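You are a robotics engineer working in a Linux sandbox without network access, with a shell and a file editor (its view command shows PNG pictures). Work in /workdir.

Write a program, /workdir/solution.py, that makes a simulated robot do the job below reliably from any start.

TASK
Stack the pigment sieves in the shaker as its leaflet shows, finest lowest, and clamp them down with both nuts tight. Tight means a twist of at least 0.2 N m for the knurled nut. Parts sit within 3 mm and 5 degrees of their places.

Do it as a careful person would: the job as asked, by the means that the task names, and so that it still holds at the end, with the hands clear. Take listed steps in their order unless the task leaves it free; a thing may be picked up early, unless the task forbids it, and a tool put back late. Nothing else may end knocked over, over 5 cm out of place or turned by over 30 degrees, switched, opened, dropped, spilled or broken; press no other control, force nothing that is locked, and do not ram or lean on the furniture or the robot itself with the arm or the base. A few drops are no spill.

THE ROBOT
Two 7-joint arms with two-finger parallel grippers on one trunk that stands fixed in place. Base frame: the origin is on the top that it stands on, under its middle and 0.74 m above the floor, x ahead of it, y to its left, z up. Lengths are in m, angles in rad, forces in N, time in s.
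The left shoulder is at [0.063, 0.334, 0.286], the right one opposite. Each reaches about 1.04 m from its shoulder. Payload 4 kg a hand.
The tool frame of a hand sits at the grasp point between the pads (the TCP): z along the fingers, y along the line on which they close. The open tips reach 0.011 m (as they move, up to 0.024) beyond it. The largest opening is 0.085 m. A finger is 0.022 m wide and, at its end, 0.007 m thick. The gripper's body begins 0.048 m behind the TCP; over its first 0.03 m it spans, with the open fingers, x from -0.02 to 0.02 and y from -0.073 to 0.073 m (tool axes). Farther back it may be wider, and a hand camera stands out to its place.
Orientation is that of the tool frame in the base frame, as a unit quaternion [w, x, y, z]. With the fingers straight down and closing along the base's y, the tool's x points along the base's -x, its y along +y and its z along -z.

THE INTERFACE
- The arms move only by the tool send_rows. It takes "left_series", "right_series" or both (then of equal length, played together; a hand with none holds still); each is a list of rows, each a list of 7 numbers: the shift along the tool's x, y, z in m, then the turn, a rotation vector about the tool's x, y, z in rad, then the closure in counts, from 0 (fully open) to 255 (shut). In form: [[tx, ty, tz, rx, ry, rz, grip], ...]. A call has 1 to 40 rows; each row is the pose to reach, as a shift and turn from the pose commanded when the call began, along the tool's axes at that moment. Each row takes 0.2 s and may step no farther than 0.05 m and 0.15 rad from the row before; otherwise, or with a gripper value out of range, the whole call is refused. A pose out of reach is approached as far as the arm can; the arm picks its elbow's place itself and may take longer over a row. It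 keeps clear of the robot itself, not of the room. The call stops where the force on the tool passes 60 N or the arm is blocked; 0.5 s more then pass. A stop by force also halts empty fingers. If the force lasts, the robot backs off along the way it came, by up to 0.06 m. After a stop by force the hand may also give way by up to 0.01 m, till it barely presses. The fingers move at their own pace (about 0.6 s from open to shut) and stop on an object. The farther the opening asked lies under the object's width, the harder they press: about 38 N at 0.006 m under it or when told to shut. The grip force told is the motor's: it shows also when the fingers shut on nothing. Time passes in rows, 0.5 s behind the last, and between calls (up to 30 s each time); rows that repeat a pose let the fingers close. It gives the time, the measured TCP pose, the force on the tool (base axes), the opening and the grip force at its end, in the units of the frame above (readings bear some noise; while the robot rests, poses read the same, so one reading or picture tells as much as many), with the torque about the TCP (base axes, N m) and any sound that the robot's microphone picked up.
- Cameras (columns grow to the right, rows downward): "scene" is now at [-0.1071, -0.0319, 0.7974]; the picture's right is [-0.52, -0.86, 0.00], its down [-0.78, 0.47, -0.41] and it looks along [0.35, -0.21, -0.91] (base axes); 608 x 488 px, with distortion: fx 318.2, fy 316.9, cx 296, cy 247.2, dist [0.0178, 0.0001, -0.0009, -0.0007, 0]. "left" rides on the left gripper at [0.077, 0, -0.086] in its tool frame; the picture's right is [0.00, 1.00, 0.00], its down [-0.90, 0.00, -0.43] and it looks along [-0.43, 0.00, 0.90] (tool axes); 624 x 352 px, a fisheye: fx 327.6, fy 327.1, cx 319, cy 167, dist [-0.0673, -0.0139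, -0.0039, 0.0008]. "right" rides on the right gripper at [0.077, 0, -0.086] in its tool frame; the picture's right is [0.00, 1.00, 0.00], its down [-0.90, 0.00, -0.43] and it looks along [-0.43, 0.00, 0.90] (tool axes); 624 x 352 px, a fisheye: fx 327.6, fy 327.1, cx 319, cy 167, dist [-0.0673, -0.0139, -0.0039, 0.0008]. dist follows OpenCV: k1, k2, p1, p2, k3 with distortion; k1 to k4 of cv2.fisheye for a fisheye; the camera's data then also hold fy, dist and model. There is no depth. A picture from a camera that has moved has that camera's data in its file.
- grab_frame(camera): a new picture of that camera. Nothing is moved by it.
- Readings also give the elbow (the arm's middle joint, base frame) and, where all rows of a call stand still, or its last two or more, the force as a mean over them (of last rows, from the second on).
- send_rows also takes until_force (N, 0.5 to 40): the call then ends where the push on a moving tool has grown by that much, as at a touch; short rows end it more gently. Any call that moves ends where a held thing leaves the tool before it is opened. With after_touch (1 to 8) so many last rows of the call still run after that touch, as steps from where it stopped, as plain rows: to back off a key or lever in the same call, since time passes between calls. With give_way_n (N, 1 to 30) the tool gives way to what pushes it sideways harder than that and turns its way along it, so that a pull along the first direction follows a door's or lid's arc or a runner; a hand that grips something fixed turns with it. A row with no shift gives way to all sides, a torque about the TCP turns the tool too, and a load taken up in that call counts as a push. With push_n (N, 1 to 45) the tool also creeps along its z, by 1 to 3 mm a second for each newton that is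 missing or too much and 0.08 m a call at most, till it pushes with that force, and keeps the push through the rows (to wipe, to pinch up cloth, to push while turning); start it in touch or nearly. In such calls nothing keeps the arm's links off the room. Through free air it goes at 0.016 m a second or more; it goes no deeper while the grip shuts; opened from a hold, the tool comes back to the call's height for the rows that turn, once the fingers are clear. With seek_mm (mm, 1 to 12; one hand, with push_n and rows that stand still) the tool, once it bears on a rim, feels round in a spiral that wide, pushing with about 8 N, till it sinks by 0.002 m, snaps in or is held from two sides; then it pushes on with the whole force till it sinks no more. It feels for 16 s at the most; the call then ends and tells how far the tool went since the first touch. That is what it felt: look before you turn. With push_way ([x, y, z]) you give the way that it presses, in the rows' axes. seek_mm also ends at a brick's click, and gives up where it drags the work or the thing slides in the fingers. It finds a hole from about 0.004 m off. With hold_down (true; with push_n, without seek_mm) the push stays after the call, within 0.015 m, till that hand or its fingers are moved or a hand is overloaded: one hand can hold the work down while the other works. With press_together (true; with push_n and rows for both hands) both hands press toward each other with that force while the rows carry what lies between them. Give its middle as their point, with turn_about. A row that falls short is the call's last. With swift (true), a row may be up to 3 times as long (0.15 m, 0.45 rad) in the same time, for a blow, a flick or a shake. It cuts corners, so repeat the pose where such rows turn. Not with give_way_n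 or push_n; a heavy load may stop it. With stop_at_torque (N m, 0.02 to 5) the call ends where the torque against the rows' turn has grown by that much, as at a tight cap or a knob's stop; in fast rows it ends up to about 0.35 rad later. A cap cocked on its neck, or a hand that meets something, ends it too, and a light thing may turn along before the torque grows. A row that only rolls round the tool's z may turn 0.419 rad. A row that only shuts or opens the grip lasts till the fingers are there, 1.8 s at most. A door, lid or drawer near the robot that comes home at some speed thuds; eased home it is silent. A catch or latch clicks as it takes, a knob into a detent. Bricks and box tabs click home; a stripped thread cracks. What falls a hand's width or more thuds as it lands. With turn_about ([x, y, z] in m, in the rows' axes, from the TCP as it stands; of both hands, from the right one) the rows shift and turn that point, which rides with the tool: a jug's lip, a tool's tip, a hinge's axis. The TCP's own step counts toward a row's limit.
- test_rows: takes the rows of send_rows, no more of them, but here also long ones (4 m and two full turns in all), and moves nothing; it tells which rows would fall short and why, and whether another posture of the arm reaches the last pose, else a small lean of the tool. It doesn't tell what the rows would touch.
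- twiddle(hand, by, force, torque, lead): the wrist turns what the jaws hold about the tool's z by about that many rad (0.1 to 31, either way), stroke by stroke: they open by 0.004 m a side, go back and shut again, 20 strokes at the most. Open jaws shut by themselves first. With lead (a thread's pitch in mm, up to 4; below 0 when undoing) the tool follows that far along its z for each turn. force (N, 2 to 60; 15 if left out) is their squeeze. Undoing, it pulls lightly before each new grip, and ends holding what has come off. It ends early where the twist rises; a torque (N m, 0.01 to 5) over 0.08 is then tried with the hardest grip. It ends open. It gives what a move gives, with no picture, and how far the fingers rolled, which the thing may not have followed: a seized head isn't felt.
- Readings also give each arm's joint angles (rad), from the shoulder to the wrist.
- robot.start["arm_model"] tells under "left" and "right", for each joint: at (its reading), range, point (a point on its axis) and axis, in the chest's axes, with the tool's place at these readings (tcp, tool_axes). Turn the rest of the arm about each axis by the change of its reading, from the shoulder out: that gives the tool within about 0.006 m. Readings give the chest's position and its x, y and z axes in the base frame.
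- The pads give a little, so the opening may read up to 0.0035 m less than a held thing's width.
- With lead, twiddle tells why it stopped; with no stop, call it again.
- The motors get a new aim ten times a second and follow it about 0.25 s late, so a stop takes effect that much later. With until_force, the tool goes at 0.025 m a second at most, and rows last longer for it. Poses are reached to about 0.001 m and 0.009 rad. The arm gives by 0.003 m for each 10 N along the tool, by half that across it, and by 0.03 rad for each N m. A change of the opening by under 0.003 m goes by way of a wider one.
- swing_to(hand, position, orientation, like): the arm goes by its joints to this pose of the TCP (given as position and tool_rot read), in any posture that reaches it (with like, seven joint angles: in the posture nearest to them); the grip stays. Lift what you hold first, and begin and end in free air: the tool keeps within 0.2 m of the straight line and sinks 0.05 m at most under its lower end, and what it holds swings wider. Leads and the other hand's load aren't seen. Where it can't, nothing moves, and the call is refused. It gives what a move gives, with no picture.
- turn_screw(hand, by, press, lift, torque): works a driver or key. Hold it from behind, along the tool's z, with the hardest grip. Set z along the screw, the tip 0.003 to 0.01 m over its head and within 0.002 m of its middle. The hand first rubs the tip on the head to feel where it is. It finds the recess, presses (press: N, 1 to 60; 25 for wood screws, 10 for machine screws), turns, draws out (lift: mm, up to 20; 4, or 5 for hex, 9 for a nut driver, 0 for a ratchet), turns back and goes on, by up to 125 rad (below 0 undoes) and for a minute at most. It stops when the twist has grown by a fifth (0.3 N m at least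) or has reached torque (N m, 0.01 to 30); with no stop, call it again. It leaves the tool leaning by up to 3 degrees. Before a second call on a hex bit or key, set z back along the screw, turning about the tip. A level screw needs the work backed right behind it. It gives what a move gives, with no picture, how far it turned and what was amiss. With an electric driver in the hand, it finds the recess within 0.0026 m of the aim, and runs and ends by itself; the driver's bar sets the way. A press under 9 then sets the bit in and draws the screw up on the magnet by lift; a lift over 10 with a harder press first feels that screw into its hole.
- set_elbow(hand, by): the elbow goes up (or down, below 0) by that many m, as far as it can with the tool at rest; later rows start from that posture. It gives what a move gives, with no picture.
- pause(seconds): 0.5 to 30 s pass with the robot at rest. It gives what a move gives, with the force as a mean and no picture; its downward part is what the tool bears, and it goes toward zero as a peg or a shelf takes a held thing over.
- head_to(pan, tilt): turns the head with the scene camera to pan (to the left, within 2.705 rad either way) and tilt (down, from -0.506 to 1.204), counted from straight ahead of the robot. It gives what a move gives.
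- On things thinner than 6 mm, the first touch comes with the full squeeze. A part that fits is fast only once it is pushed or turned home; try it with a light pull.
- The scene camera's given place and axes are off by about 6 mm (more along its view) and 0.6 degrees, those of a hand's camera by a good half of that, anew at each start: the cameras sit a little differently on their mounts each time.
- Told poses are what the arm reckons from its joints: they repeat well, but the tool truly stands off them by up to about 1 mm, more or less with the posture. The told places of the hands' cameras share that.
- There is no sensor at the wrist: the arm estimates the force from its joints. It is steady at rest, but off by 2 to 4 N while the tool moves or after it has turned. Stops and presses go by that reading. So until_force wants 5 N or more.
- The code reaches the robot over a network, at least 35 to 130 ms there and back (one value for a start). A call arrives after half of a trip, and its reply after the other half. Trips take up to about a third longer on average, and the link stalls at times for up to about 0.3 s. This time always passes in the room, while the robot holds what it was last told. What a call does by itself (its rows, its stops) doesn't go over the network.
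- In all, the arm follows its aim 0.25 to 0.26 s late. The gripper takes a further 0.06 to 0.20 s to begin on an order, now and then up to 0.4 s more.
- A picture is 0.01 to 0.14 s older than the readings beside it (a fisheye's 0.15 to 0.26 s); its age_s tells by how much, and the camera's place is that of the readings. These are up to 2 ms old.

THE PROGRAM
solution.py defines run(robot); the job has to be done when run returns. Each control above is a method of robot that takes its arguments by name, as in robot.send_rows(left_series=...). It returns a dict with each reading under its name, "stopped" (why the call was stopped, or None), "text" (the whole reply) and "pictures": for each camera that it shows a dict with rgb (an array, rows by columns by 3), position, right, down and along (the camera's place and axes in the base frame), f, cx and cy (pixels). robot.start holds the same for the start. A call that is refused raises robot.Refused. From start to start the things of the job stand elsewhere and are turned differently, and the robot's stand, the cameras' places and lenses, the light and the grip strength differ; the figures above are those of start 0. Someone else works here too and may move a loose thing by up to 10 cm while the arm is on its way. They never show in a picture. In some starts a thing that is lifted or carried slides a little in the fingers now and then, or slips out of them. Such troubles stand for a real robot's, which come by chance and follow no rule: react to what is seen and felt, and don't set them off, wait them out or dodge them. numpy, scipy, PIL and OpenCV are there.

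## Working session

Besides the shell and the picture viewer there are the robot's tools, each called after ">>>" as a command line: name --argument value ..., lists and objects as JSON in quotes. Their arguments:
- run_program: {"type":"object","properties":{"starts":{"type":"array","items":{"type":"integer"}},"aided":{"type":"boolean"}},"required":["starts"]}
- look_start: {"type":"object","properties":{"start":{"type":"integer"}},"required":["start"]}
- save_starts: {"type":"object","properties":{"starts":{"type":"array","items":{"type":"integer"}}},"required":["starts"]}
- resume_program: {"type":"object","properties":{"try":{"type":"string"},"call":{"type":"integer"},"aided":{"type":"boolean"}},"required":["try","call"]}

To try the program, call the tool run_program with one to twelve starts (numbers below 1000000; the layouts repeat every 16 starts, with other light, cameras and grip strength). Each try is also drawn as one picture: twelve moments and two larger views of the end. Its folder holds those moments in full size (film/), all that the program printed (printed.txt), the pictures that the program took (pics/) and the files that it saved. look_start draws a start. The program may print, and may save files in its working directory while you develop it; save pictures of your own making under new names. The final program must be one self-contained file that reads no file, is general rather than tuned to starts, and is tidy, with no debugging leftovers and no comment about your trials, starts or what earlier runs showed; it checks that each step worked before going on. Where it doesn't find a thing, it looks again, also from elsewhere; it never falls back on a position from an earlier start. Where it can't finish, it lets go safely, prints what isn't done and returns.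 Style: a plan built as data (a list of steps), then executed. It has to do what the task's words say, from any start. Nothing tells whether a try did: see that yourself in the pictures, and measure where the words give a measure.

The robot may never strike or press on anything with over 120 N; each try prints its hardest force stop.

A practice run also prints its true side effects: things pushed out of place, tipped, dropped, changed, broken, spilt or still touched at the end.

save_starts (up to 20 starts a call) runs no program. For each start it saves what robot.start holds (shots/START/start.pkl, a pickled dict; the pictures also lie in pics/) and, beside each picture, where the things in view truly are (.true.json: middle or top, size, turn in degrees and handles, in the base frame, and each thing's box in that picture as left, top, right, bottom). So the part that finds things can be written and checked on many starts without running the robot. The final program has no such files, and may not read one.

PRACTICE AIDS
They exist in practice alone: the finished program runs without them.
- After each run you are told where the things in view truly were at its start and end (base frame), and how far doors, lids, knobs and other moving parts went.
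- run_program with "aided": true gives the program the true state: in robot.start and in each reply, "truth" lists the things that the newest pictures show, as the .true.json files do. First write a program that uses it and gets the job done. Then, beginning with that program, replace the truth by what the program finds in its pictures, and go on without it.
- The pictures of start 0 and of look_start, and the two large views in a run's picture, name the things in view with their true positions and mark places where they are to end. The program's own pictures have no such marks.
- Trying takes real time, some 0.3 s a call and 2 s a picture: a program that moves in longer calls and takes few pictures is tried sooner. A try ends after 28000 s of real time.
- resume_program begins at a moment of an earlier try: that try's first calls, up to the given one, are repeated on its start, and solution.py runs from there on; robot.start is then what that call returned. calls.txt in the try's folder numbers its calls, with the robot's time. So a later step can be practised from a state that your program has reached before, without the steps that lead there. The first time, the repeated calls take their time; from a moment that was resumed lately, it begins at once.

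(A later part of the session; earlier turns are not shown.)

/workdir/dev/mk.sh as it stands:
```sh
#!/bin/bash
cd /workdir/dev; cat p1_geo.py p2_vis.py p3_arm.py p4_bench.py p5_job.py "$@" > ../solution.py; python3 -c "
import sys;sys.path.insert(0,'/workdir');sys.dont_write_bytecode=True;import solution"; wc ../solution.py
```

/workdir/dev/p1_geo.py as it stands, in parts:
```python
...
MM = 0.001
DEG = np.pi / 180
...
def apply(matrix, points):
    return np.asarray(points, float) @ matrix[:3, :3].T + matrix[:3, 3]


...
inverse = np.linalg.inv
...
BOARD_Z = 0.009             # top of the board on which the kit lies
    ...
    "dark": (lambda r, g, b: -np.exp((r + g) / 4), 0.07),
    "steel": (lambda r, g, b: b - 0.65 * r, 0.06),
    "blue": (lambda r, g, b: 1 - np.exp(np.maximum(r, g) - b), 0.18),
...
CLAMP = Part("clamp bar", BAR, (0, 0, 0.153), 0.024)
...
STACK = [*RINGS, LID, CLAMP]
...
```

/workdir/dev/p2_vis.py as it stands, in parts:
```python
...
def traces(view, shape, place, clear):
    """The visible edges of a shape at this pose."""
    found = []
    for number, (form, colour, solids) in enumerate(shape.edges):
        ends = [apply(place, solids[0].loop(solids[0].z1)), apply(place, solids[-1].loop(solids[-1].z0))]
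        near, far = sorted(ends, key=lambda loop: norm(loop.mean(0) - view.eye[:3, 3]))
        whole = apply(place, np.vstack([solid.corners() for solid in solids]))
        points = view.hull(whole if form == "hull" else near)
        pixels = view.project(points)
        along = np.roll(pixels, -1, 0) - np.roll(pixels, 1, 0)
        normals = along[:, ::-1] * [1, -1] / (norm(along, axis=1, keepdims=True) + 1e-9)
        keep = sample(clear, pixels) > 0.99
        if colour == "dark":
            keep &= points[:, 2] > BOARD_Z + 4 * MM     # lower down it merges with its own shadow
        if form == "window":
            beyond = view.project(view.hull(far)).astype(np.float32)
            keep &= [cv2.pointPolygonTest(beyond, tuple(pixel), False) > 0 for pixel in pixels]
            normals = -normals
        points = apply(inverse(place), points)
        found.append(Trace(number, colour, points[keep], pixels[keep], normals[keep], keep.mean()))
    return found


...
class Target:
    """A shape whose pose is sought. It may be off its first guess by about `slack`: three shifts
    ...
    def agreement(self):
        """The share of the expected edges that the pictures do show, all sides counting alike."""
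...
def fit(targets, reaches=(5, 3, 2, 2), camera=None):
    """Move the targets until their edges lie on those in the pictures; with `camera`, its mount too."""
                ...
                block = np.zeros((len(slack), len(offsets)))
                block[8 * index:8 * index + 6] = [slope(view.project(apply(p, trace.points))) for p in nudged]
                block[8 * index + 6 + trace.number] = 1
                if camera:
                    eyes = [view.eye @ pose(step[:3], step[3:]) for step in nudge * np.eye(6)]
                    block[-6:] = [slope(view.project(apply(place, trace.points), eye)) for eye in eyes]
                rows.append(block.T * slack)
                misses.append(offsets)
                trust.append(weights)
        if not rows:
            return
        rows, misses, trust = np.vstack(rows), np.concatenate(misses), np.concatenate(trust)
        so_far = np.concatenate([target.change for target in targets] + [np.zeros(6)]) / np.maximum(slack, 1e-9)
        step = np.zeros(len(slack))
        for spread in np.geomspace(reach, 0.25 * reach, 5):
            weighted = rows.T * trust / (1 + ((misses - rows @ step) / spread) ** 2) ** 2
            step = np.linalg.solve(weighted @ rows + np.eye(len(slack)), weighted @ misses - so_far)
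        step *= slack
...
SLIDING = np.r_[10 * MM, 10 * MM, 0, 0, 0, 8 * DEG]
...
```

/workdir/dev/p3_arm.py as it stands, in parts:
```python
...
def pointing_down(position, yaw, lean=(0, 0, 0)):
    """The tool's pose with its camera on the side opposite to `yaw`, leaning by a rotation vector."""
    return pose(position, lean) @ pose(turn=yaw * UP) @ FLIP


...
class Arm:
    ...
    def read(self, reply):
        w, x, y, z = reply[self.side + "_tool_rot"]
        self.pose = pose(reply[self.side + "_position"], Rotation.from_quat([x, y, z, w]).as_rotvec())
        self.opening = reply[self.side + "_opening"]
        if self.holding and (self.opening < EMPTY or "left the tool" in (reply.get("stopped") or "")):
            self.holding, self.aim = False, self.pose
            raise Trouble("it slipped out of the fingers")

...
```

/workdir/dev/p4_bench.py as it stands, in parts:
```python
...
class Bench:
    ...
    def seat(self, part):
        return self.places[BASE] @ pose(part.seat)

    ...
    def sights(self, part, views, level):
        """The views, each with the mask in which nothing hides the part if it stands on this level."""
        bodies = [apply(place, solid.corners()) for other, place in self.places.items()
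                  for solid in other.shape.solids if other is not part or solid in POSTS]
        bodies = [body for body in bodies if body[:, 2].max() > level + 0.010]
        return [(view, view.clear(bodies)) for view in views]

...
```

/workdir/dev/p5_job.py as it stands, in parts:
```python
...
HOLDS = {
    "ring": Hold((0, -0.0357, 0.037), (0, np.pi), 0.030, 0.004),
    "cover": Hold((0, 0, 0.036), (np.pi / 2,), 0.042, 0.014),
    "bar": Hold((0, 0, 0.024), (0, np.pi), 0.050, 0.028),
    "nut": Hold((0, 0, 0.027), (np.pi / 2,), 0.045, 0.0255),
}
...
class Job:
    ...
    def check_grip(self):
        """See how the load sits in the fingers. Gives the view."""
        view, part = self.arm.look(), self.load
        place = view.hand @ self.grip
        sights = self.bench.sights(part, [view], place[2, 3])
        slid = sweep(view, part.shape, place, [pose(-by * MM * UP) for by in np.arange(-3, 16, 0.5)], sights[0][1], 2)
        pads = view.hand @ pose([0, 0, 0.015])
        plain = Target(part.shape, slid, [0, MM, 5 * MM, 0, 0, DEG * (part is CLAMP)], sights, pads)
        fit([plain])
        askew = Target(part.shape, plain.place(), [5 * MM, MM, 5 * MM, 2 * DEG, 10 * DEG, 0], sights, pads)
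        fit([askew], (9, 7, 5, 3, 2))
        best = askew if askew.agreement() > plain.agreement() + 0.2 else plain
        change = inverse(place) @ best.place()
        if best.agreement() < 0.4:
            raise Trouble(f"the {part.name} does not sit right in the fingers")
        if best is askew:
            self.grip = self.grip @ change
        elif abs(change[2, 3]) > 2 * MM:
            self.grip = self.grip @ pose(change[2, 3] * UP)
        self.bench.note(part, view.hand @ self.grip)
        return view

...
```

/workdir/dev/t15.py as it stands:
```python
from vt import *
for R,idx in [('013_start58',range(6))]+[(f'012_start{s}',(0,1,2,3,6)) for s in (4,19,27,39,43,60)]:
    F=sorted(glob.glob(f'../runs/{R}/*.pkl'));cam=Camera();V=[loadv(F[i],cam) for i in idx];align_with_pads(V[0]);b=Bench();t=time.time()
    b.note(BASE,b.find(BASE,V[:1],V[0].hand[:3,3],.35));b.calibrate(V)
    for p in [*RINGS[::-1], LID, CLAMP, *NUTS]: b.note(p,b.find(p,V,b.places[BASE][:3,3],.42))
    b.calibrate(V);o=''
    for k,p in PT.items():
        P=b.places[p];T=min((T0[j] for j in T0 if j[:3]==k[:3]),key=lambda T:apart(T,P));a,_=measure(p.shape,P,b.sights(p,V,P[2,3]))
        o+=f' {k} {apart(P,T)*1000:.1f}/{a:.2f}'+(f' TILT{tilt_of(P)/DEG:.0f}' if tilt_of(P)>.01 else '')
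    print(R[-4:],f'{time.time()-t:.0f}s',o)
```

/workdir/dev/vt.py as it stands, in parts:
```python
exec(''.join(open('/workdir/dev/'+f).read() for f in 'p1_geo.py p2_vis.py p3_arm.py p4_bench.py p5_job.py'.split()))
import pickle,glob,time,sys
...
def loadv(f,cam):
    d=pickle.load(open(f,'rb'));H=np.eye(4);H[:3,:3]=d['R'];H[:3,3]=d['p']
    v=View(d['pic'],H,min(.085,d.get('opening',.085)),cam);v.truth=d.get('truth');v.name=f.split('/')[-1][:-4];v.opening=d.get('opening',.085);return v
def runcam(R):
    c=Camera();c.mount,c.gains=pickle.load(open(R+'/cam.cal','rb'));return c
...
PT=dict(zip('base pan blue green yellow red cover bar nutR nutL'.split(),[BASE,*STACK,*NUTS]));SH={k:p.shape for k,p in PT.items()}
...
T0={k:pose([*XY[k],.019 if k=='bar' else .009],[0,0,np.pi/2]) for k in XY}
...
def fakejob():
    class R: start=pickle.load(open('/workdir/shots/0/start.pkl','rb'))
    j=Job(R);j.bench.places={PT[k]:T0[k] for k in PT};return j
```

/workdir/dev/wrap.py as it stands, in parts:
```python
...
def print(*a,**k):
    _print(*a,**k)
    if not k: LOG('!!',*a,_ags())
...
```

View /workdir/v/a.png

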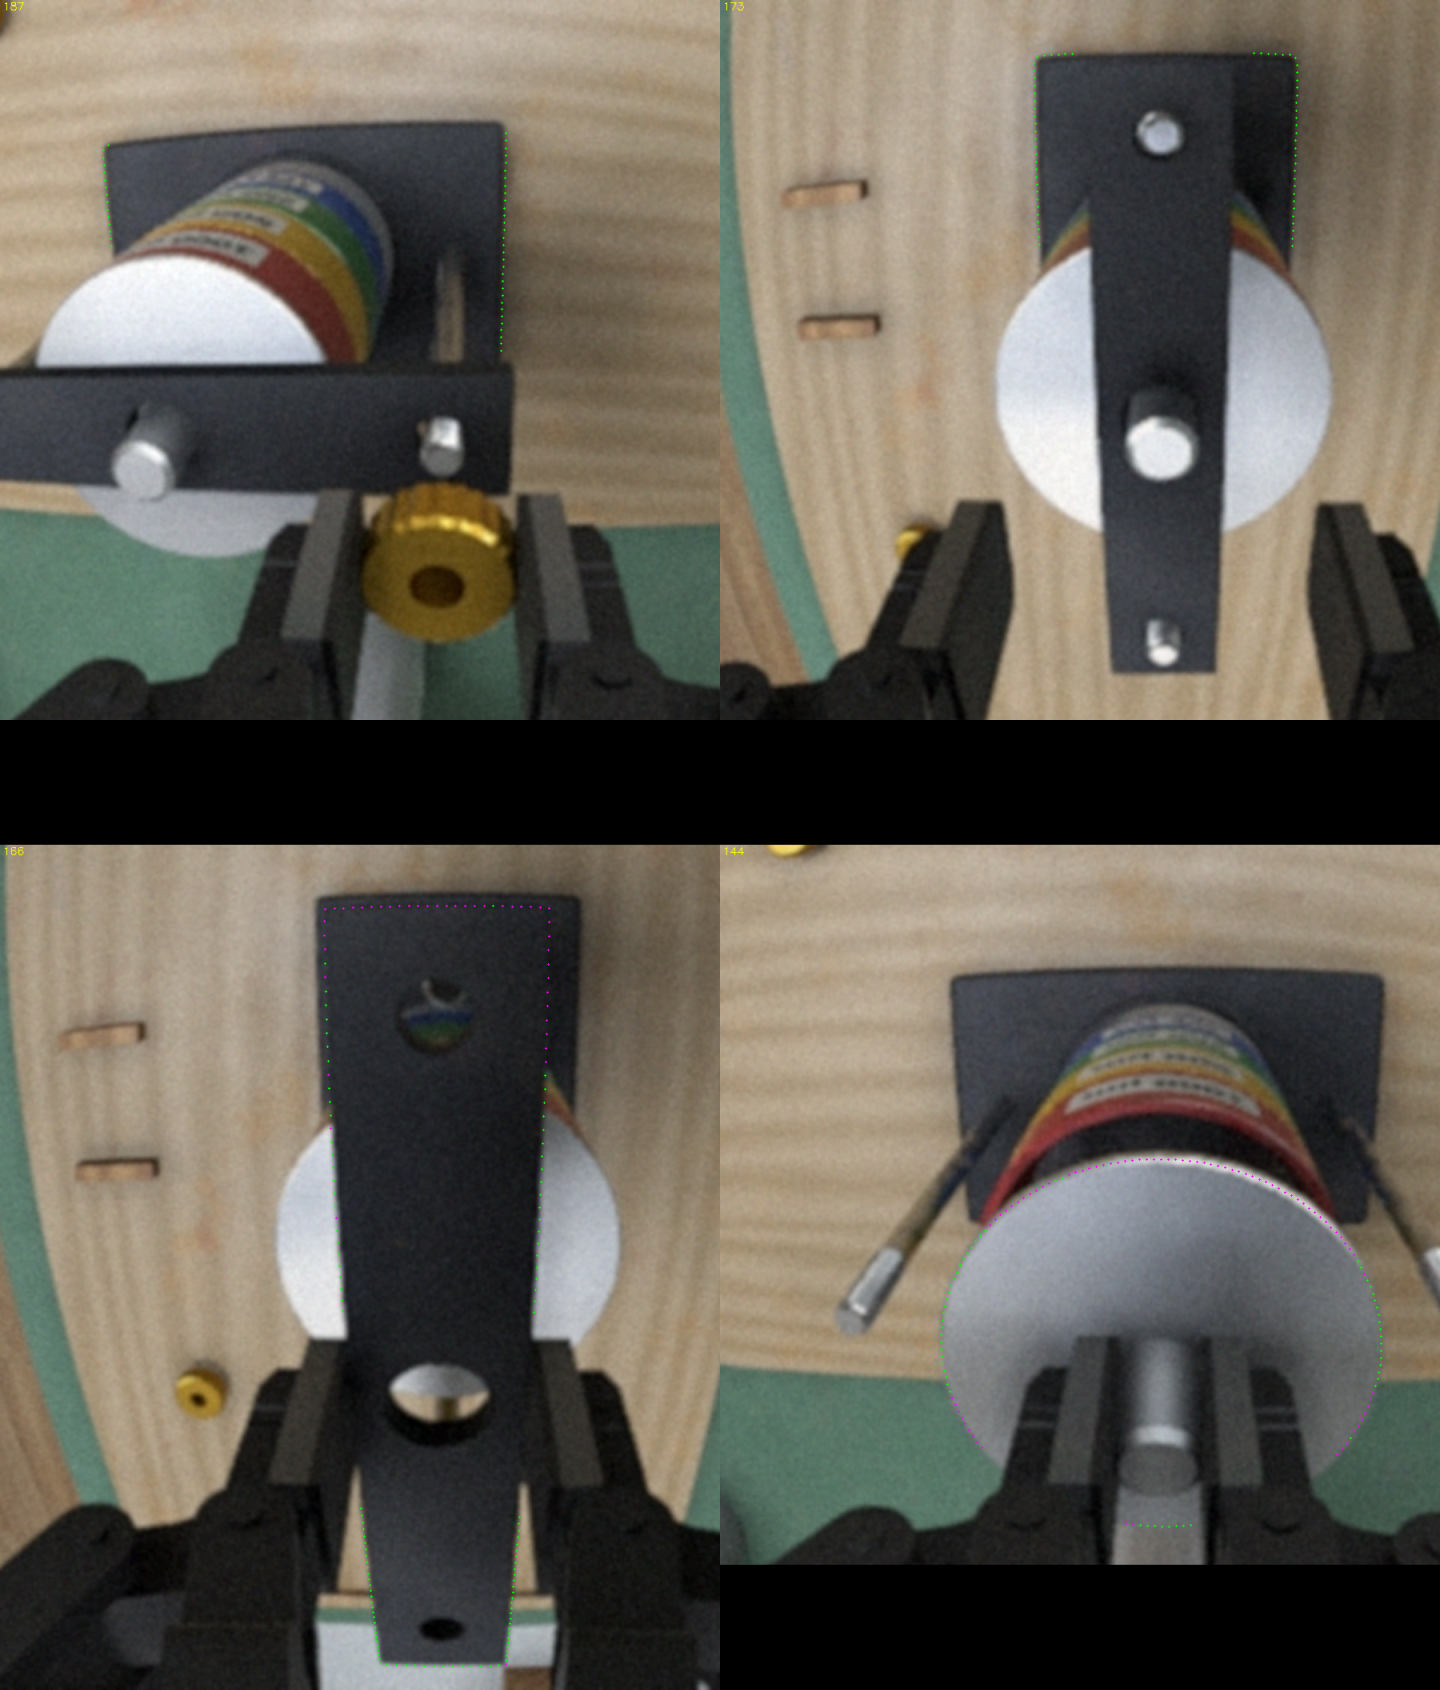

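```bash
cd /workdir/dev && python3 - <<'E'
v=open('p2_vis.py').read()
v=v.replace('''        if colour == "dark":
            keep &= points[:, 2] > BOARD_Z + 4 * MM     # lower down it merges with its own shadow
''','')
v=v.replace('''                trust.append(weights)
''','''                in_shadow = apply(place, trace.points)[:, 2] < BOARD_Z + 4 * MM
                trust.append(weights * np.where(in_shadow, 0.1, 1))
''')
open('p2_vis.py','w').write(v)
g=open('p1_geo.py').read()
g=g.replace('b - 0.65 * r, 0.06','b - r + 0.6 * np.exp(r), 0.06')
open('p1_geo.py','w').write(g)
j=open('p5_job.py').read()
j=j.replace('''        best = askew if askew.agreement() > plain.agreement() + 0.2 else plain
''','''        differs = abs(askew.change[0]) > 4 * MM or abs(askew.change[4]) > 4 * DEG
        best = askew if differs and askew.agreement() > plain.agreement() + 0.25 else plain
''')
open('p5_job.py','w').write(j)
E
python3 t15.py | cut -c1-190; cat > t16.py <<'E'
from vt import *
R='../runs/014_start58';cam=runcam(R);ims=[]
j=fakejob();b=j.bench
for p in STACK[:-1]: b.places[p]=b.seat(p)
for n,k in ((140,'cover'),(144,'cover'),(144,'base'),(151,'base'),(187,'base'),(194,'base'),(208,'base')):
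    if n>160: b.places[CLAMP]=b.seat(CLAMP)
    v=loadv(f'{R}/{n:03d}.pkl',cam);p=PT[k]
    P=T0[k] if k=='base' else v.hand@inverse(pointing_down(HOLDS[k].point,HOLDS[k].yaws[0]))
    t=Target(p.shape,P,SLIDING if k=='base' else [0,.001,.005,0,0,0],b.sights(p,[v],P[2,3]));fit([t]);print(n,k,t.change*1000,t.agreement())
E
python3 t16.py; ./mk.sh x_notw.py wrap.py
```

```text
rt58 33s  base 0.3/0.98 pan 1.3/0.91 blue 1.1/0.89 green 0.3/0.89 yellow 0.1/0.84 red 0.3/0.86 cover 0.5/0.98 bar 0.3/0.92 nutR 0.2/0.99 nutL 0.1/0.98
art4 29s  base 0.6/0.98 pan 2.1/0.92 blue 1.1/0.85 green 0.6/0.91 yellow 0.2/0.82 red 0.5/0.87 cover 0.4/0.98 bar 0.8/0.98 nutR 0.7/1.00 nutL 0.3/0.99
rt19 26s  base 0.6/1.00 pan 2.1/0.91 blue 1.5/0.87 green 0.7/0.89 yellow 0.8/0.89 red 1.1/0.84 cover 0.7/0.95 bar 0.7/0.97 nutR 1.0/0.98 nutL 0.7/0.96
rt27 23s  base 0.8/1.00 pan 2.1/0.92 blue 1.6/0.93 green 0.7/0.95 yellow 0.6/0.89 red 0.6/0.86 cover 1.0/0.98 bar 0.8/0.97 nutR 0.9/1.00 nutL 0.9/1.00
rt39 27s  base 0.3/0.98 pan 1.5/0.92 blue 1.1/0.86 green 0.1/0.86 yellow 1.1/0.79 TILT3 red 0.3/0.83 cover 0.2/0.98 bar 0.5/0.93 nutR 0.1/0.99 nutL 0.2/0.98
rt43 22s  base 0.6/0.93 pan 0.9/0.92 blue 0.7/0.95 green 0.6/0.90 yellow 0.8/0.86 red 0.9/0.86 cover 1.0/0.98 bar 1.4/0.87 nutR 1.1/0.96 nutL 1.4/0.98
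rt60 23s  base 0.4/0.95 pan 0.6/0.92 blue 0.9/0.94 green 0.2/0.94 yellow 0.3/0.85 red 0.4/0.87 cover 0.1/0.99 bar 0.4/0.99 nutR 0.2/1.00 nutL 0.3/0.99
 1191  6697 57219 ../solution.py
Traceback (most recent call last):
  File "/workdir/dev/t16.py", line 7, in <module>
    v=loadv(f'{R}/{n:03d}.pkl',cam);p=PT[k]
  File "/workdir/dev/vt.py", line 6, in loadv
    d=pickle.load(open(f,'rb'));H=np.eye(4);H[:3,:3]=d['R'];H[:3,3]=d['p']
                  ~~~~^^^^^^^^
FileNotFoundError: [Errno 2] No such file or directory: '../runs/014_start58/140.pkl'
```

```bash
cd /workdir/dev && sed -i 's/(140,/(139,/' t16.py && python3 t16.py
```

```text
Traceback (most recent call last):
  File "/workdir/dev/t16.py", line 7, in <module>
    v=loadv(f'{R}/{n:03d}.pkl',cam);p=PT[k]
  File "/workdir/dev/vt.py", line 6, in loadv
    d=pickle.load(open(f,'rb'));H=np.eye(4);H[:3,:3]=d['R'];H[:3,3]=d['p']
                  ~~~~^^^^^^^^
FileNotFoundError: [Errno 2] No such file or directory: '../runs/014_start58/139.pkl'
```

>>> run_program --starts '[19,25,27,39,42,43,49,1,2,3,5,6]' --aided true

```text
start 19: the program ran to its end; ended at 424 s after 236 calls; force stops 0; side effects: none; picture: runs/015_start19/film.png
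truly, at the start (base frame, m): catch pan middle [0.206, -0.085, 0.026], turned 90.0 degrees; test sieve middle [0.321, -0.575, 0.026], turned 112.0 degrees; test sieve middle [0.261, -0.19, 0.026], turned 77.0 degrees; test sieve middle [0.241, -0.475, 0.026], turned 103.0 degrees; test sieve middle [0.336, -0.09, 0.026], turned 68.0 degrees; sieve cover middle [0.201, -0.575, 0.026], turned 90.0 degrees; clamp bar middle [0.416, -0.33, 0.023], turned 90.0 degrees; knurled nut middle [0.391, -0.474, 0.017], turned -90.0 degrees; knurled nut middle [0.391, -0.186, 0.017], turned -90.0 degrees; painting t-shirt middle [0.312, -0.774, 0.038], its own corners (two of the hem, then the upper outer ends) [[0.32, -0.854, 0.006], [0.308, -0.782, 0.005], [0.41, -0.725, 0.005], [0.236, -0.829, 0.005]], the middle of its top edge [0.336, -0.687, 0.012], 20% lying open; basket middle [0.321, -0.778, 0.035], turned 0.0 degrees; sieve board middle [0.301, -0.33, 0.01], turned 90.0 degrees; sieve shaker base middle [0.271, -0.33, 0.094], turned 90.0 degrees; empty paint tube middle [0.211, 0.098, 0.045], turned 90.0 degrees; brass nozzle middle [0.211, 0.158, 0.029], turned 90.0 degrees
truly, at the end (base frame, m): catch pan middle [0.27, -0.33, 0.038], turned 90.0 degrees; test sieve middle [0.27, -0.33, 0.064], turned 90.0 degrees; test sieve middle [0.271, -0.33, 0.09], turned 107.0 degrees; test sieve middle [0.272, -0.33, 0.116], turned 89.0 degrees; test sieve middle [0.271, -0.33, 0.142], turned 89.0 degrees; sieve cover middle [0.272, -0.33, 0.169], turned 90.0 degrees; clamp bar middle [0.272, -0.33, 0.166], turned -90.0 degrees; knurled nut middle [0.271, -0.39, 0.184], turned -90.0 degrees; knurled nut middle [0.271, -0.27, 0.184], turned -90.0 degrees; sieve shaker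 base middle [0.271, -0.33, 0.094], turned 90.0 degrees; sieve board middle [0.301, -0.33, 0.01], turned 90.0 degrees; brass nozzle middle [0.211, 0.158, 0.029], turned 90.0 degrees; brass screw cap middle [0.206, 0.44, 0.008], turned -90.0 degrees; palm knob middle [0.211, 0.51, 0.012], turned -90.0 degrees
Could not fit the 250 um sieve: the fingers missed the 250 um sieve.
The sieves are stacked and clamped.

start 25: the program ran to its end; ended at 601 s after 328 calls; force stops 0; side effects: none; picture: runs/015_start25/film.png
truly, at the start (base frame, m): catch pan middle [0.206, -0.085, 0.026], turned 90.0 degrees; test sieve middle [0.321, -0.575, 0.026], turned 112.0 degrees; test sieve middle [0.261, -0.19, 0.026], turned 77.0 degrees; test sieve middle [0.241, -0.475, 0.026], turned 103.0 degrees; test sieve middle [0.336, -0.09, 0.026], turned 68.0 degrees; sieve cover middle [0.201, -0.575, 0.026], turned 90.0 degrees; clamp bar middle [0.416, -0.33, 0.023], turned 90.0 degrees; knurled nut middle [0.391, -0.474, 0.017], turned -90.0 degrees; knurled nut middle [0.391, -0.186, 0.017], turned -90.0 degrees; sieve shaker base middle [0.271, -0.33, 0.094], turned 90.0 degrees; sieve board middle [0.301, -0.33, 0.01], turned 90.0 degrees; empty paint tube middle [0.211, 0.098, 0.045], turned 90.0 degrees; brass nozzle middle [0.211, 0.158, 0.029], turned 90.0 degrees
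truly, at the end (base frame, m): catch pan middle [0.27, -0.331, 0.038], turned 90.0 degrees; test sieve middle [0.27, -0.331, 0.064], turned 95.0 degrees; test sieve middle [0.27, -0.332, 0.09], turned 95.0 degrees; test sieve middle [0.27, -0.331, 0.116], turned 106.0 degrees; test sieve middle [0.27, -0.331, 0.142], turned 91.0 degrees; sieve cover middle [0.27, -0.33, 0.169], turned 94.0 degrees; clamp bar middle [0.27, -0.33, 0.166], turned -90.0 degrees; knurled nut middle [0.27, -0.39, 0.184], turned -89.0 degrees; knurled nut middle [0.271, -0.27, 0.184], turned -91.0 degrees; sieve shaker base middle [0.27, -0.33, 0.094], turned 90.0 degrees; sieve board middle [0.301, -0.33, 0.01], turned 90.0 degrees; brass nozzle middle [0.211, 0.158, 0.029], turned 90.0 degrees; brass screw cap middle [0.206, 0.44, 0.008], turned -90.0 degrees; leaflet middle [-0.112, -0.326, 0.133], turned 93.0 degrees; palm knob middle [0.211, 0.51, 0.012], turned -90.0 degrees
Could not fit the catch pan: it slipped out of the fingers.
Could not fit the 500 um sieve: it slipped out of the fingers.
Could not fit the 1000 um sieve: the 1000 um sieve does not sit in its place.
Could not fit the 1000 um sieve: the 1000 um sieve does not sit in its place.
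The sieves are stacked and clamped.

start 27: the program ran to its end; ended at 375 s after 214 calls; force stops 0; side effects: none; picture: runs/015_start27/film.png
truly, at the start (base frame, m): catch pan middle [0.206, -0.085, 0.026], turned 90.0 degrees; test sieve middle [0.321, -0.575, 0.026], turned 112.0 degrees; test sieve middle [0.261, -0.19, 0.026], turned 77.0 degrees; test sieve middle [0.241, -0.475, 0.026], turned 103.0 degrees; test sieve middle [0.336, -0.09, 0.026], turned 68.0 degrees; sieve cover middle [0.201, -0.575, 0.026], turned 90.0 degrees; clamp bar middle [0.416, -0.33, 0.023], turned 90.0 degrees; knurled nut middle [0.391, -0.474, 0.017], turned -90.0 degrees; knurled nut middle [0.391, -0.186, 0.017], turned -90.0 degrees; sieve shaker base middle [0.271, -0.33, 0.094], turned 90.0 degrees; sieve board middle [0.301, -0.33, 0.01], turned 90.0 degrees; painting t-shirt middle [0.312, -0.774, 0.038], its own corners (two of the hem, then the upper outer ends) [[0.32, -0.854, 0.006], [0.309, -0.782, 0.005], [0.41, -0.725, 0.005], [0.236, -0.829, 0.005]], the middle of its top edge [0.336, -0.686, 0.012], 20% lying open; basket middle [0.321, -0.778, 0.035], turned 0.0 degrees; empty paint tube middle [0.211, 0.098, 0.045], turned 90.0 degrees
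truly, at the end (base frame, m): catch pan middle [0.27, -0.33, 0.038], turned 90.0 degrees; test sieve middle [0.27, -0.33, 0.064], turned 90.0 degrees; test sieve middle [0.271, -0.33, 0.09], turned 90.0 degrees; test sieve middle [0.271, -0.33, 0.116], turned 91.0 degrees; test sieve middle [0.271, -0.33, 0.142], turned 88.0 degrees; sieve cover middle [0.271, -0.33, 0.169], turned 91.0 degrees; clamp bar middle [0.271, -0.33, 0.166], turned -90.0 degrees; knurled nut middle [0.271, -0.39, 0.184], turned -90.0 degrees; knurled nut middle [0.271, -0.27, 0.184], turned -90.0 degrees; sieve shaker base middle [0.271, -0.33, 0.094], turned 90.0 degrees; sieve board middle [0.301, -0.33, 0.01], turned 90.0 degrees; brass nozzle middle [0.211, 0.158, 0.029], turned 90.0 degrees; brass screw cap middle [0.206, 0.44, 0.008], turned -90.0 degrees; leaflet middle [-0.119, -0.286, 0.133], turned 93.0 degrees; palm knob middle [0.211, 0.51, 0.012], turned -90.0 degrees
The sieves are stacked and clamped.

start 39: the program ran to its end; ended at 437 s after 237 calls; force stops 0; side effects: none; picture: runs/015_start39/film.png
truly, at the start (base frame, m): catch pan middle [0.206, -0.085, 0.026], turned 90.0 degrees; test sieve middle [0.321, -0.575, 0.026], turned 112.0 degrees; test sieve middle [0.261, -0.19, 0.026], turned 77.0 degrees; test sieve middle [0.241, -0.475, 0.026], turned 103.0 degrees; test sieve middle [0.336, -0.09, 0.026], turned 68.0 degrees; sieve cover middle [0.201, -0.575, 0.026], turned 90.0 degrees; clamp bar middle [0.416, -0.33, 0.023], turned 90.0 degrees; knurled nut middle [0.391, -0.474, 0.017], turned -90.0 degrees; knurled nut middle [0.391, -0.186, 0.017], turned -90.0 degrees; painting t-shirt middle [0.312, -0.774, 0.038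], its own corners (two of the hem, then the upper outer ends) [[0.32, -0.854, 0.006], [0.309, -0.782, 0.005], [0.41, -0.725, 0.005], [0.236, -0.829, 0.005]], the middle of its top edge [0.336, -0.686, 0.012], 20% lying open; basket middle [0.321, -0.778, 0.035], turned 0.0 degrees; sieve board middle [0.301, -0.33, 0.01], turned 90.0 degrees; sieve shaker base middle [0.271, -0.33, 0.094], turned 90.0 degrees; empty paint tube middle [0.211, 0.098, 0.045], turned 90.0 degrees
truly, at the end (base frame, m): catch pan middle [0.27, -0.33, 0.038], turned 90.0 degrees; test sieve middle [0.27, -0.329, 0.064], turned 90.0 degrees; test sieve middle [0.27, -0.329, 0.09], turned 90.0 degrees; test sieve middle [0.27, -0.329, 0.116], turned 90.0 degrees; test sieve middle [0.27, -0.329, 0.142], turned 89.0 degrees; sieve cover middle [0.269, -0.329, 0.169], turned 91.0 degrees; clamp bar middle [0.271, -0.33, 0.166], turned -90.0 degrees; knurled nut middle [0.271, -0.39, 0.184], turned -92.0 degrees; knurled nut middle [0.27, -0.27, 0.184], turned -90.0 degrees; sieve shaker base middle [0.271, -0.33, 0.094], turned 90.0 degrees; sieve board middle [0.301, -0.33, 0.01], turned 90.0 degrees; brass nozzle middle [0.211, 0.158, 0.029], turned 90.0 degrees; brass screw cap middle [0.206, 0.44, 0.008], turned -90.0 degrees; palm knob middle [0.211, 0.51, 0.012], turned -90.0 degrees
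Could not fit the 250 um sieve: the fingers missed the 250 um sieve.
The sieves are stacked and clamped.

start 42: the program ran to its end; ended at 426 s after 236 calls; force stops 0; side effects: none; picture: runs/015_start42/film.png
truly, at the start (base frame, m): catch pan middle [0.206, -0.085, 0.026], turned 90.0 degrees; test sieve middle [0.321, -0.575, 0.026], turned 112.0 degrees; test sieve middle [0.261, -0.19, 0.026], turned 77.0 degrees; test sieve middle [0.241, -0.475, 0.026], turned 103.0 degrees; test sieve middle [0.336, -0.09, 0.026], turned 68.0 degrees; sieve cover middle [0.201, -0.575, 0.026], turned 90.0 degrees; clamp bar middle [0.416, -0.33, 0.023], turned 90.0 degrees; knurled nut middle [0.391, -0.474, 0.017], turned -90.0 degrees; knurled nut middle [0.391, -0.186, 0.017], turned -90.0 degrees; painting t-shirt middle [0.312, -0.774, 0.038], its own corners (two of the hem, then the upper outer ends) [[0.32, -0.854, 0.006], [0.309, -0.782, 0.005], [0.41, -0.725, 0.005], [0.236, -0.829, 0.005]], the middle of its top edge [0.336, -0.686, 0.012], 20% lying open; basket middle [0.321, -0.778, 0.035], turned 0.0 degrees; sieve shaker base middle [0.271, -0.33, 0.094], turned 90.0 degrees; sieve board middle [0.301, -0.33, 0.01], turned 90.0 degrees; empty paint tube middle [0.211, 0.098, 0.045], turned 90.0 degrees
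truly, at the end (base frame, m): catch pan middle [0.27, -0.33, 0.038], turned 90.0 degrees; test sieve middle [0.271, -0.33, 0.064], turned 90.0 degrees; test sieve middle [0.27, -0.33, 0.09], turned 90.0 degrees; test sieve middle [0.271, -0.33, 0.116], turned 90.0 degrees; test sieve middle [0.271, -0.33, 0.142], turned 89.0 degrees; sieve cover middle [0.271, -0.33, 0.169], turned 93.0 degrees; clamp bar middle [0.271, -0.331, 0.166], turned -90.0 degrees; knurled nut middle [0.271, -0.39, 0.184], turned -90.0 degrees; knurled nut middle [0.271, -0.27, 0.184], turned -90.0 degrees; sieve shaker base middle [0.271, -0.33, 0.094], turned 90.0 degrees; sieve board middle [0.301, -0.33, 0.01], turned 90.0 degrees; brass nozzle middle [0.211, 0.158, 0.029], turned 90.0 degrees; brass screw cap middle [0.206, 0.44, 0.008], turned -90.0 degrees; palm knob middle [0.211, 0.51, 0.012], turned -90.0 degrees
Could not fit the cover: the fingers missed the cover.
The sieves are stacked and clamped.

start 43: the program ran to its end; ended at 458 s after 258 calls; force stops 0; side effects: none; picture: runs/015_start43/film.png
truly, at the start (base frame, m): catch pan middle [0.206, -0.085, 0.026], turned 90.0 degrees; test sieve middle [0.321, -0.575, 0.026], turned 112.0 degrees; test sieve middle [0.261, -0.19, 0.026], turned 77.0 degrees; test sieve middle [0.241, -0.475, 0.026], turned 103.0 degrees; test sieve middle [0.336, -0.09, 0.026], turned 68.0 degrees; sieve cover middle [0.201, -0.575, 0.026], turned 90.0 degrees; clamp bar middle [0.416, -0.33, 0.023], turned 90.0 degrees; knurled nut middle [0.391, -0.474, 0.017], turned -90.0 degrees; knurled nut middle [0.391, -0.186, 0.017], turned -90.0 degrees; painting t-shirt middle [0.312, -0.774, 0.038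], its own corners (two of the hem, then the upper outer ends) [[0.32, -0.854, 0.006], [0.309, -0.782, 0.005], [0.41, -0.725, 0.005], [0.236, -0.829, 0.005]], the middle of its top edge [0.336, -0.686, 0.012], 20% lying open; basket middle [0.321, -0.778, 0.035], turned 0.0 degrees; sieve board middle [0.301, -0.33, 0.01], turned 90.0 degrees; sieve shaker base middle [0.271, -0.33, 0.094], turned 90.0 degrees; empty paint tube middle [0.211, 0.098, 0.045], turned 90.0 degrees
truly, at the end (base frame, m): catch pan middle [0.27, -0.33, 0.038], turned 90.0 degrees; test sieve middle [0.27, -0.33, 0.064], turned 92.0 degrees; test sieve middle [0.271, -0.329, 0.09], turned 89.0 degrees; test sieve middle [0.27, -0.329, 0.116], turned 89.0 degrees; test sieve middle [0.27, -0.329, 0.142], turned 89.0 degrees; sieve cover middle [0.27, -0.329, 0.169], turned 90.0 degrees; clamp bar middle [0.27, -0.329, 0.166], turned -90.0 degrees; knurled nut middle [0.271, -0.39, 0.184], turned -78.0 degrees; knurled nut middle [0.27, -0.27, 0.184], turned -90.0 degrees; sieve shaker base middle [0.27, -0.33, 0.094], turned 90.0 degrees; sieve board middle [0.301, -0.33, 0.01], turned 90.0 degrees; brass nozzle middle [0.211, 0.158, 0.029], turned 90.0 degrees; brass screw cap middle [0.206, 0.44, 0.008], turned -90.0 degrees; leaflet middle [-0.119, -0.286, 0.133], turned 93.0 degrees; palm knob middle [0.211, 0.51, 0.012], turned -90.0 degrees; empty paint tube middle [0.211, 0.098, 0.045], turned 90.0 degrees
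Could not fit the 250 um sieve: the fingers missed the 250 um sieve.
Could not fit the cover: it slipped out of the fingers.
The sieves are stacked and clamped.

start 49: the program ran to its end; ended at 417 s after 233 calls; force stops 0; side effects: none; picture: runs/015_start49/film.png
truly, at the start (base frame, m): catch pan middle [0.206, -0.085, 0.026], turned 90.0 degrees; test sieve middle [0.321, -0.575, 0.026], turned 112.0 degrees; test sieve middle [0.261, -0.19, 0.026], turned 77.0 degrees; test sieve middle [0.241, -0.475, 0.026], turned 103.0 degrees; test sieve middle [0.336, -0.09, 0.026], turned 68.0 degrees; sieve cover middle [0.201, -0.575, 0.026], turned 90.0 degrees; clamp bar middle [0.416, -0.33, 0.023], turned 90.0 degrees; knurled nut middle [0.391, -0.474, 0.017], turned -90.0 degrees; knurled nut middle [0.391, -0.186, 0.017], turned -90.0 degrees; sieve board middle [0.301, -0.33, 0.01], turned 90.0 degrees; sieve shaker base middle [0.271, -0.33, 0.094], turned 90.0 degrees; painting t-shirt middle [0.312, -0.774, 0.038], its own corners (two of the hem, then the upper outer ends) [[0.32, -0.854, 0.006], [0.308, -0.782, 0.005], [0.41, -0.725, 0.005], [0.236, -0.829, 0.005]], the middle of its top edge [0.336, -0.687, 0.012], 20% lying open; basket middle [0.321, -0.778, 0.035], turned 0.0 degrees; empty paint tube middle [0.211, 0.098, 0.045], turned 90.0 degrees
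truly, at the end (base frame, m): catch pan middle [0.271, -0.33, 0.038], turned 91.0 degrees; test sieve middle [0.271, -0.33, 0.064], turned 92.0 degrees; test sieve middle [0.271, -0.33, 0.09], turned 89.0 degrees; test sieve middle [0.271, -0.33, 0.116], turned 90.0 degrees; test sieve middle [0.271, -0.331, 0.142], turned 89.0 degrees; sieve cover middle [0.271, -0.331, 0.169], turned 87.0 degrees; clamp bar middle [0.271, -0.331, 0.166], turned -90.0 degrees; knurled nut middle [0.271, -0.39, 0.184], turned -90.0 degrees; knurled nut middle [0.271, -0.27, 0.184], turned -90.0 degrees; sieve shaker base middle [0.271, -0.33, 0.094], turned 90.0 degrees; sieve board middle [0.301, -0.33, 0.01], turned 90.0 degrees; brass nozzle middle [0.211, 0.158, 0.029], turned 90.0 degrees; brass screw cap middle [0.206, 0.44, 0.008], turned -90.0 degrees; palm knob middle [0.211, 0.51, 0.012], turned -90.0 degrees; empty paint tube middle [0.211, 0.098, 0.045], turned 90.0 degrees
Could not fit the catch pan: it slipped out of the fingers.
The sieves are stacked and clamped.

start 1: the program ran to its end; ended at 408 s after 233 calls; force stops 0; side effects: none; picture: runs/015_start1/film.png
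truly, at the start (base frame, m): catch pan middle [0.206, -0.085, 0.026], turned 90.0 degrees; test sieve middle [0.321, -0.575, 0.026], turned 112.0 degrees; test sieve middle [0.261, -0.19, 0.026], turned 77.0 degrees; test sieve middle [0.241, -0.475, 0.026], turned 103.0 degrees; test sieve middle [0.336, -0.09, 0.026], turned 68.0 degrees; sieve cover middle [0.201, -0.575, 0.026], turned 90.0 degrees; clamp bar middle [0.416, -0.33, 0.023], turned 90.0 degrees; knurled nut middle [0.391, -0.474, 0.017], turned -90.0 degrees; knurled nut middle [0.391, -0.186, 0.017], turned -90.0 degrees; sieve shaker base middle [0.271, -0.33, 0.094], turned 90.0 degrees; sieve board middle [0.301, -0.33, 0.01], turned 90.0 degrees; painting t-shirt middle [0.312, -0.774, 0.038], its own corners (two of the hem, then the upper outer ends) [[0.32, -0.854, 0.006], [0.309, -0.782, 0.005], [0.41, -0.725, 0.005], [0.236, -0.829, 0.005]], the middle of its top edge [0.336, -0.686, 0.012], 20% lying open; empty paint tube middle [0.211, 0.098, 0.045], turned 90.0 degrees; basket middle [0.321, -0.778, 0.035], turned 0.0 degrees; brass nozzle middle [0.211, 0.158, 0.029], turned 90.0 degrees
truly, at the end (base frame, m): catch pan middle [0.271, -0.33, 0.038], turned 88.0 degrees; test sieve middle [0.271, -0.33, 0.064], turned 92.0 degrees; test sieve middle [0.271, -0.33, 0.09], turned 90.0 degrees; test sieve middle [0.271, -0.33, 0.116], turned 90.0 degrees; test sieve middle [0.27, -0.329, 0.142], turned 90.0 degrees; sieve cover middle [0.271, -0.33, 0.169], turned 90.0 degrees; clamp bar middle [0.271, -0.33, 0.166], turned -90.0 degrees; knurled nut middle [0.271, -0.39, 0.184], turned -81.0 degrees; knurled nut middle [0.271, -0.27, 0.184], turned -99.0 degrees; sieve shaker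 base middle [0.271, -0.33, 0.094], turned 90.0 degrees; sieve board middle [0.301, -0.33, 0.01], turned 90.0 degrees; brass nozzle middle [0.211, 0.158, 0.029], turned 90.0 degrees; brass screw cap middle [0.206, 0.44, 0.008], turned -90.0 degrees; palm knob middle [0.211, 0.51, 0.012], turned -90.0 degrees
Could not fit the catch pan: the fingers met something.
The sieves are stacked and clamped.

start 2: the program ran to its end; ended at 421 s after 235 calls; force stops 0; side effects: none; picture: runs/015_start2/film.png
truly, at the start (base frame, m): catch pan middle [0.206, -0.085, 0.026], turned 90.0 degrees; test sieve middle [0.321, -0.575, 0.026], turned 112.0 degrees; test sieve middle [0.261, -0.19, 0.026], turned 77.0 degrees; test sieve middle [0.241, -0.475, 0.026], turned 103.0 degrees; test sieve middle [0.336, -0.09, 0.026], turned 68.0 degrees; sieve cover middle [0.201, -0.575, 0.026], turned 90.0 degrees; clamp bar middle [0.416, -0.33, 0.023], turned 90.0 degrees; knurled nut middle [0.391, -0.474, 0.017], turned -90.0 degrees; knurled nut middle [0.391, -0.186, 0.017], turned -90.0 degrees; sieve shaker base middle [0.271, -0.33, 0.094], turned 90.0 degrees; sieve board middle [0.301, -0.33, 0.01], turned 90.0 degrees; empty paint tube middle [0.211, 0.098, 0.045], turned 90.0 degrees; painting t-shirt middle [0.312, -0.774, 0.038], its own corners (two of the hem, then the upper outer ends) [[0.32, -0.854, 0.006], [0.309, -0.782, 0.005], [0.41, -0.725, 0.005], [0.236, -0.829, 0.005]], the middle of its top edge [0.336, -0.686, 0.012], 20% lying open; brass nozzle middle [0.211, 0.158, 0.029], turned 90.0 degrees; basket middle [0.321, -0.778, 0.035], turned 0.0 degrees
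truly, at the end (base frame, m): catch pan middle [0.271, -0.331, 0.038], turned 90.0 degrees; test sieve middle [0.271, -0.33, 0.064], turned 91.0 degrees; test sieve middle [0.272, -0.33, 0.09], turned 89.0 degrees; test sieve middle [0.271, -0.33, 0.116], turned 90.0 degrees; test sieve middle [0.271, -0.33, 0.142], turned 88.0 degrees; sieve cover middle [0.272, -0.33, 0.169], turned 90.0 degrees; clamp bar middle [0.271, -0.331, 0.166], turned -90.0 degrees; knurled nut middle [0.271, -0.39, 0.184], turned -90.0 degrees; knurled nut middle [0.271, -0.27, 0.184], turned -89.0 degrees; sieve shaker base middle [0.271, -0.33, 0.094], turned 90.0 degrees; sieve board middle [0.301, -0.33, 0.01], turned 90.0 degrees; brass nozzle middle [0.211, 0.158, 0.029], turned 90.0 degrees; brass screw cap middle [0.206, 0.44, 0.008], turned -90.0 degrees; leaflet middle [-0.114, -0.297, 0.133], turned 85.0 degrees; palm knob middle [0.211, 0.51, 0.012], turned -90.0 degrees
The sieves are stacked and clamped.

start 3: the program ran to its end; ended at 472 s after 268 calls; force stops 0; side effects: none; picture: runs/015_start3/film.png
truly, at the start (base frame, m): catch pan middle [0.206, -0.085, 0.026], turned 90.0 degrees; test sieve middle [0.321, -0.575, 0.026], turned 112.0 degrees; test sieve middle [0.261, -0.19, 0.026], turned 77.0 degrees; test sieve middle [0.241, -0.475, 0.026], turned 103.0 degrees; test sieve middle [0.336, -0.09, 0.026], turned 68.0 degrees; sieve cover middle [0.201, -0.575, 0.026], turned 90.0 degrees; clamp bar middle [0.416, -0.33, 0.023], turned 90.0 degrees; knurled nut middle [0.391, -0.474, 0.017], turned -90.0 degrees; knurled nut middle [0.391, -0.186, 0.017], turned -90.0 degrees; sieve shaker base middle [0.271, -0.33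, 0.094], turned 90.0 degrees; sieve board middle [0.301, -0.33, 0.01], turned 90.0 degrees; empty paint tube middle [0.211, 0.098, 0.045], turned 90.0 degrees; painting t-shirt middle [0.312, -0.774, 0.038], its own corners (two of the hem, then the upper outer ends) [[0.32, -0.854, 0.006], [0.308, -0.782, 0.005], [0.41, -0.725, 0.005], [0.236, -0.829, 0.005]], the middle of its top edge [0.336, -0.687, 0.012], 20% lying open; brass nozzle middle [0.211, 0.158, 0.029], turned 90.0 degrees; basket middle [0.321, -0.778, 0.035], turned 0.0 degrees
truly, at the end (base frame, m): catch pan middle [0.271, -0.331, 0.038], turned 91.0 degrees; test sieve middle [0.271, -0.33, 0.064], turned 110.0 degrees; test sieve middle [0.272, -0.33, 0.09], turned 90.0 degrees; test sieve middle [0.272, -0.33, 0.116], turned 91.0 degrees; test sieve middle [0.271, -0.33, 0.142], turned 89.0 degrees; sieve cover middle [0.271, -0.33, 0.169], turned 93.0 degrees; clamp bar middle [0.271, -0.33, 0.166], turned -90.0 degrees; knurled nut middle [0.271, -0.39, 0.184], turned -90.0 degrees; knurled nut middle [0.367, -0.293, 0.017], turned 52.0 degrees; sieve shaker base middle [0.271, -0.33, 0.094], turned 90.0 degrees; sieve board middle [0.301, -0.33, 0.01], turned 90.0 degrees; brass nozzle middle [0.211, 0.158, 0.029], turned 90.0 degrees; brass screw cap middle [0.206, 0.44, 0.008], turned -90.0 degrees; palm knob middle [0.211, 0.51, 0.012], turned -90.0 degrees
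Could not fit the 125 um sieve: it slipped out of the fingers.
Could not fit the cover: it slipped out of the fingers.
Could not set the second nut on its post: it slipped out of the fingers.
Could not set the second nut on its post: the arm was stopped on its way.
Could not set the second nut on its post: the arm was stopped on its way.
Could not set the second nut on its post: the arm was stopped on its way.
Could not set the second nut on its post: the arm was stopped on its way.
Not done: set the second nut on its post.

start 5: the program ran to its end; ended at 383 s after 214 calls; force stops 0; side effects: none; picture: runs/015_start5/film.png
truly, at the start (base frame, m): catch pan middle [0.206, -0.085, 0.026], turned 90.0 degrees; test sieve middle [0.321, -0.575, 0.026], turned 112.0 degrees; test sieve middle [0.261, -0.19, 0.026], turned 77.0 degrees; test sieve middle [0.241, -0.475, 0.026], turned 103.0 degrees; test sieve middle [0.336, -0.09, 0.026], turned 68.0 degrees; sieve cover middle [0.201, -0.575, 0.026], turned 90.0 degrees; clamp bar middle [0.416, -0.33, 0.023], turned 90.0 degrees; knurled nut middle [0.391, -0.474, 0.017], turned -90.0 degrees; knurled nut middle [0.391, -0.186, 0.017], turned -90.0 degrees; sieve shaker base middle [0.271, -0.33, 0.094], turned 90.0 degrees; sieve board middle [0.301, -0.33, 0.01], turned 90.0 degrees; empty paint tube middle [0.211, 0.098, 0.045], turned 90.0 degrees
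truly, at the end (base frame, m): catch pan middle [0.271, -0.33, 0.038], turned 89.0 degrees; test sieve middle [0.27, -0.33, 0.064], turned 90.0 degrees; test sieve middle [0.271, -0.33, 0.09], turned 90.0 degrees; test sieve middle [0.27, -0.33, 0.116], turned 89.0 degrees; test sieve middle [0.27, -0.33, 0.142], turned 90.0 degrees; sieve cover middle [0.271, -0.329, 0.169], turned 90.0 degrees; clamp bar middle [0.27, -0.33, 0.166], turned -90.0 degrees; knurled nut middle [0.271, -0.39, 0.184], turned -95.0 degrees; knurled nut middle [0.271, -0.27, 0.184], turned -90.0 degrees; sieve shaker base middle [0.271, -0.33, 0.094], turned 90.0 degrees; sieve board middle [0.301, -0.33, 0.01], turned 90.0 degrees; brass nozzle middle [0.211, 0.158, 0.029], turned 90.0 degrees; brass screw cap middle [0.206, 0.44, 0.008], turned -90.0 degrees; palm knob middle [0.211, 0.51, 0.012], turned -90.0 degrees; empty paint tube middle [0.211, 0.098, 0.045], turned 90.0 degrees
The sieves are stacked and clamped.

start 6: the program ran to its end; ended at 482 s after 272 calls; force stops 0; side effects: none; picture: runs/015_start6/film.png
truly, at the start (base frame, m): catch pan middle [0.206, -0.085, 0.026], turned 90.0 degrees; test sieve middle [0.321, -0.575, 0.026], turned 112.0 degrees; test sieve middle [0.261, -0.19, 0.026], turned 77.0 degrees; test sieve middle [0.241, -0.475, 0.026], turned 103.0 degrees; test sieve middle [0.336, -0.09, 0.026], turned 68.0 degrees; sieve cover middle [0.201, -0.575, 0.026], turned 90.0 degrees; clamp bar middle [0.416, -0.33, 0.023], turned 90.0 degrees; knurled nut middle [0.391, -0.474, 0.017], turned -90.0 degrees; knurled nut middle [0.391, -0.186, 0.017], turned -90.0 degrees; sieve shaker base middle [0.271, -0.33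, 0.094], turned 90.0 degrees; sieve board middle [0.301, -0.33, 0.01], turned 90.0 degrees; empty paint tube middle [0.211, 0.098, 0.045], turned 90.0 degrees; brass nozzle middle [0.211, 0.158, 0.029], turned 90.0 degrees; painting t-shirt middle [0.312, -0.774, 0.038], its own corners (two of the hem, then the upper outer ends) [[0.32, -0.854, 0.006], [0.308, -0.782, 0.005], [0.41, -0.725, 0.005], [0.236, -0.829, 0.005]], the middle of its top edge [0.336, -0.687, 0.012], 20% lying open
truly, at the end (base frame, m): catch pan middle [0.27, -0.331, 0.038], turned 91.0 degrees; test sieve middle [0.271, -0.33, 0.064], turned 90.0 degrees; test sieve middle [0.271, -0.33, 0.09], turned 89.0 degrees; test sieve middle [0.271, -0.331, 0.116], turned 90.0 degrees; test sieve middle [0.271, -0.331, 0.142], turned 67.0 degrees; sieve cover middle [0.272, -0.331, 0.169], turned 93.0 degrees; clamp bar middle [0.271, -0.33, 0.166], turned 90.0 degrees; knurled nut middle [0.271, -0.39, 0.184], turned -90.0 degrees; knurled nut middle [0.271, -0.27, 0.184], turned -90.0 degrees; sieve shaker base middle [0.271, -0.33, 0.094], turned 90.0 degrees; sieve board middle [0.301, -0.33, 0.01], turned 90.0 degrees; brass nozzle middle [0.211, 0.158, 0.029], turned 90.0 degrees; brass screw cap middle [0.206, 0.44, 0.008], turned -90.0 degrees; palm knob middle [0.211, 0.51, 0.012], turned -90.0 degrees
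Could not fit the 1000 um sieve: it slipped out of the fingers.
Could not fit the clamp bar: the clamp bar does not sit in its place.
The sieves are stacked and clamped.
```

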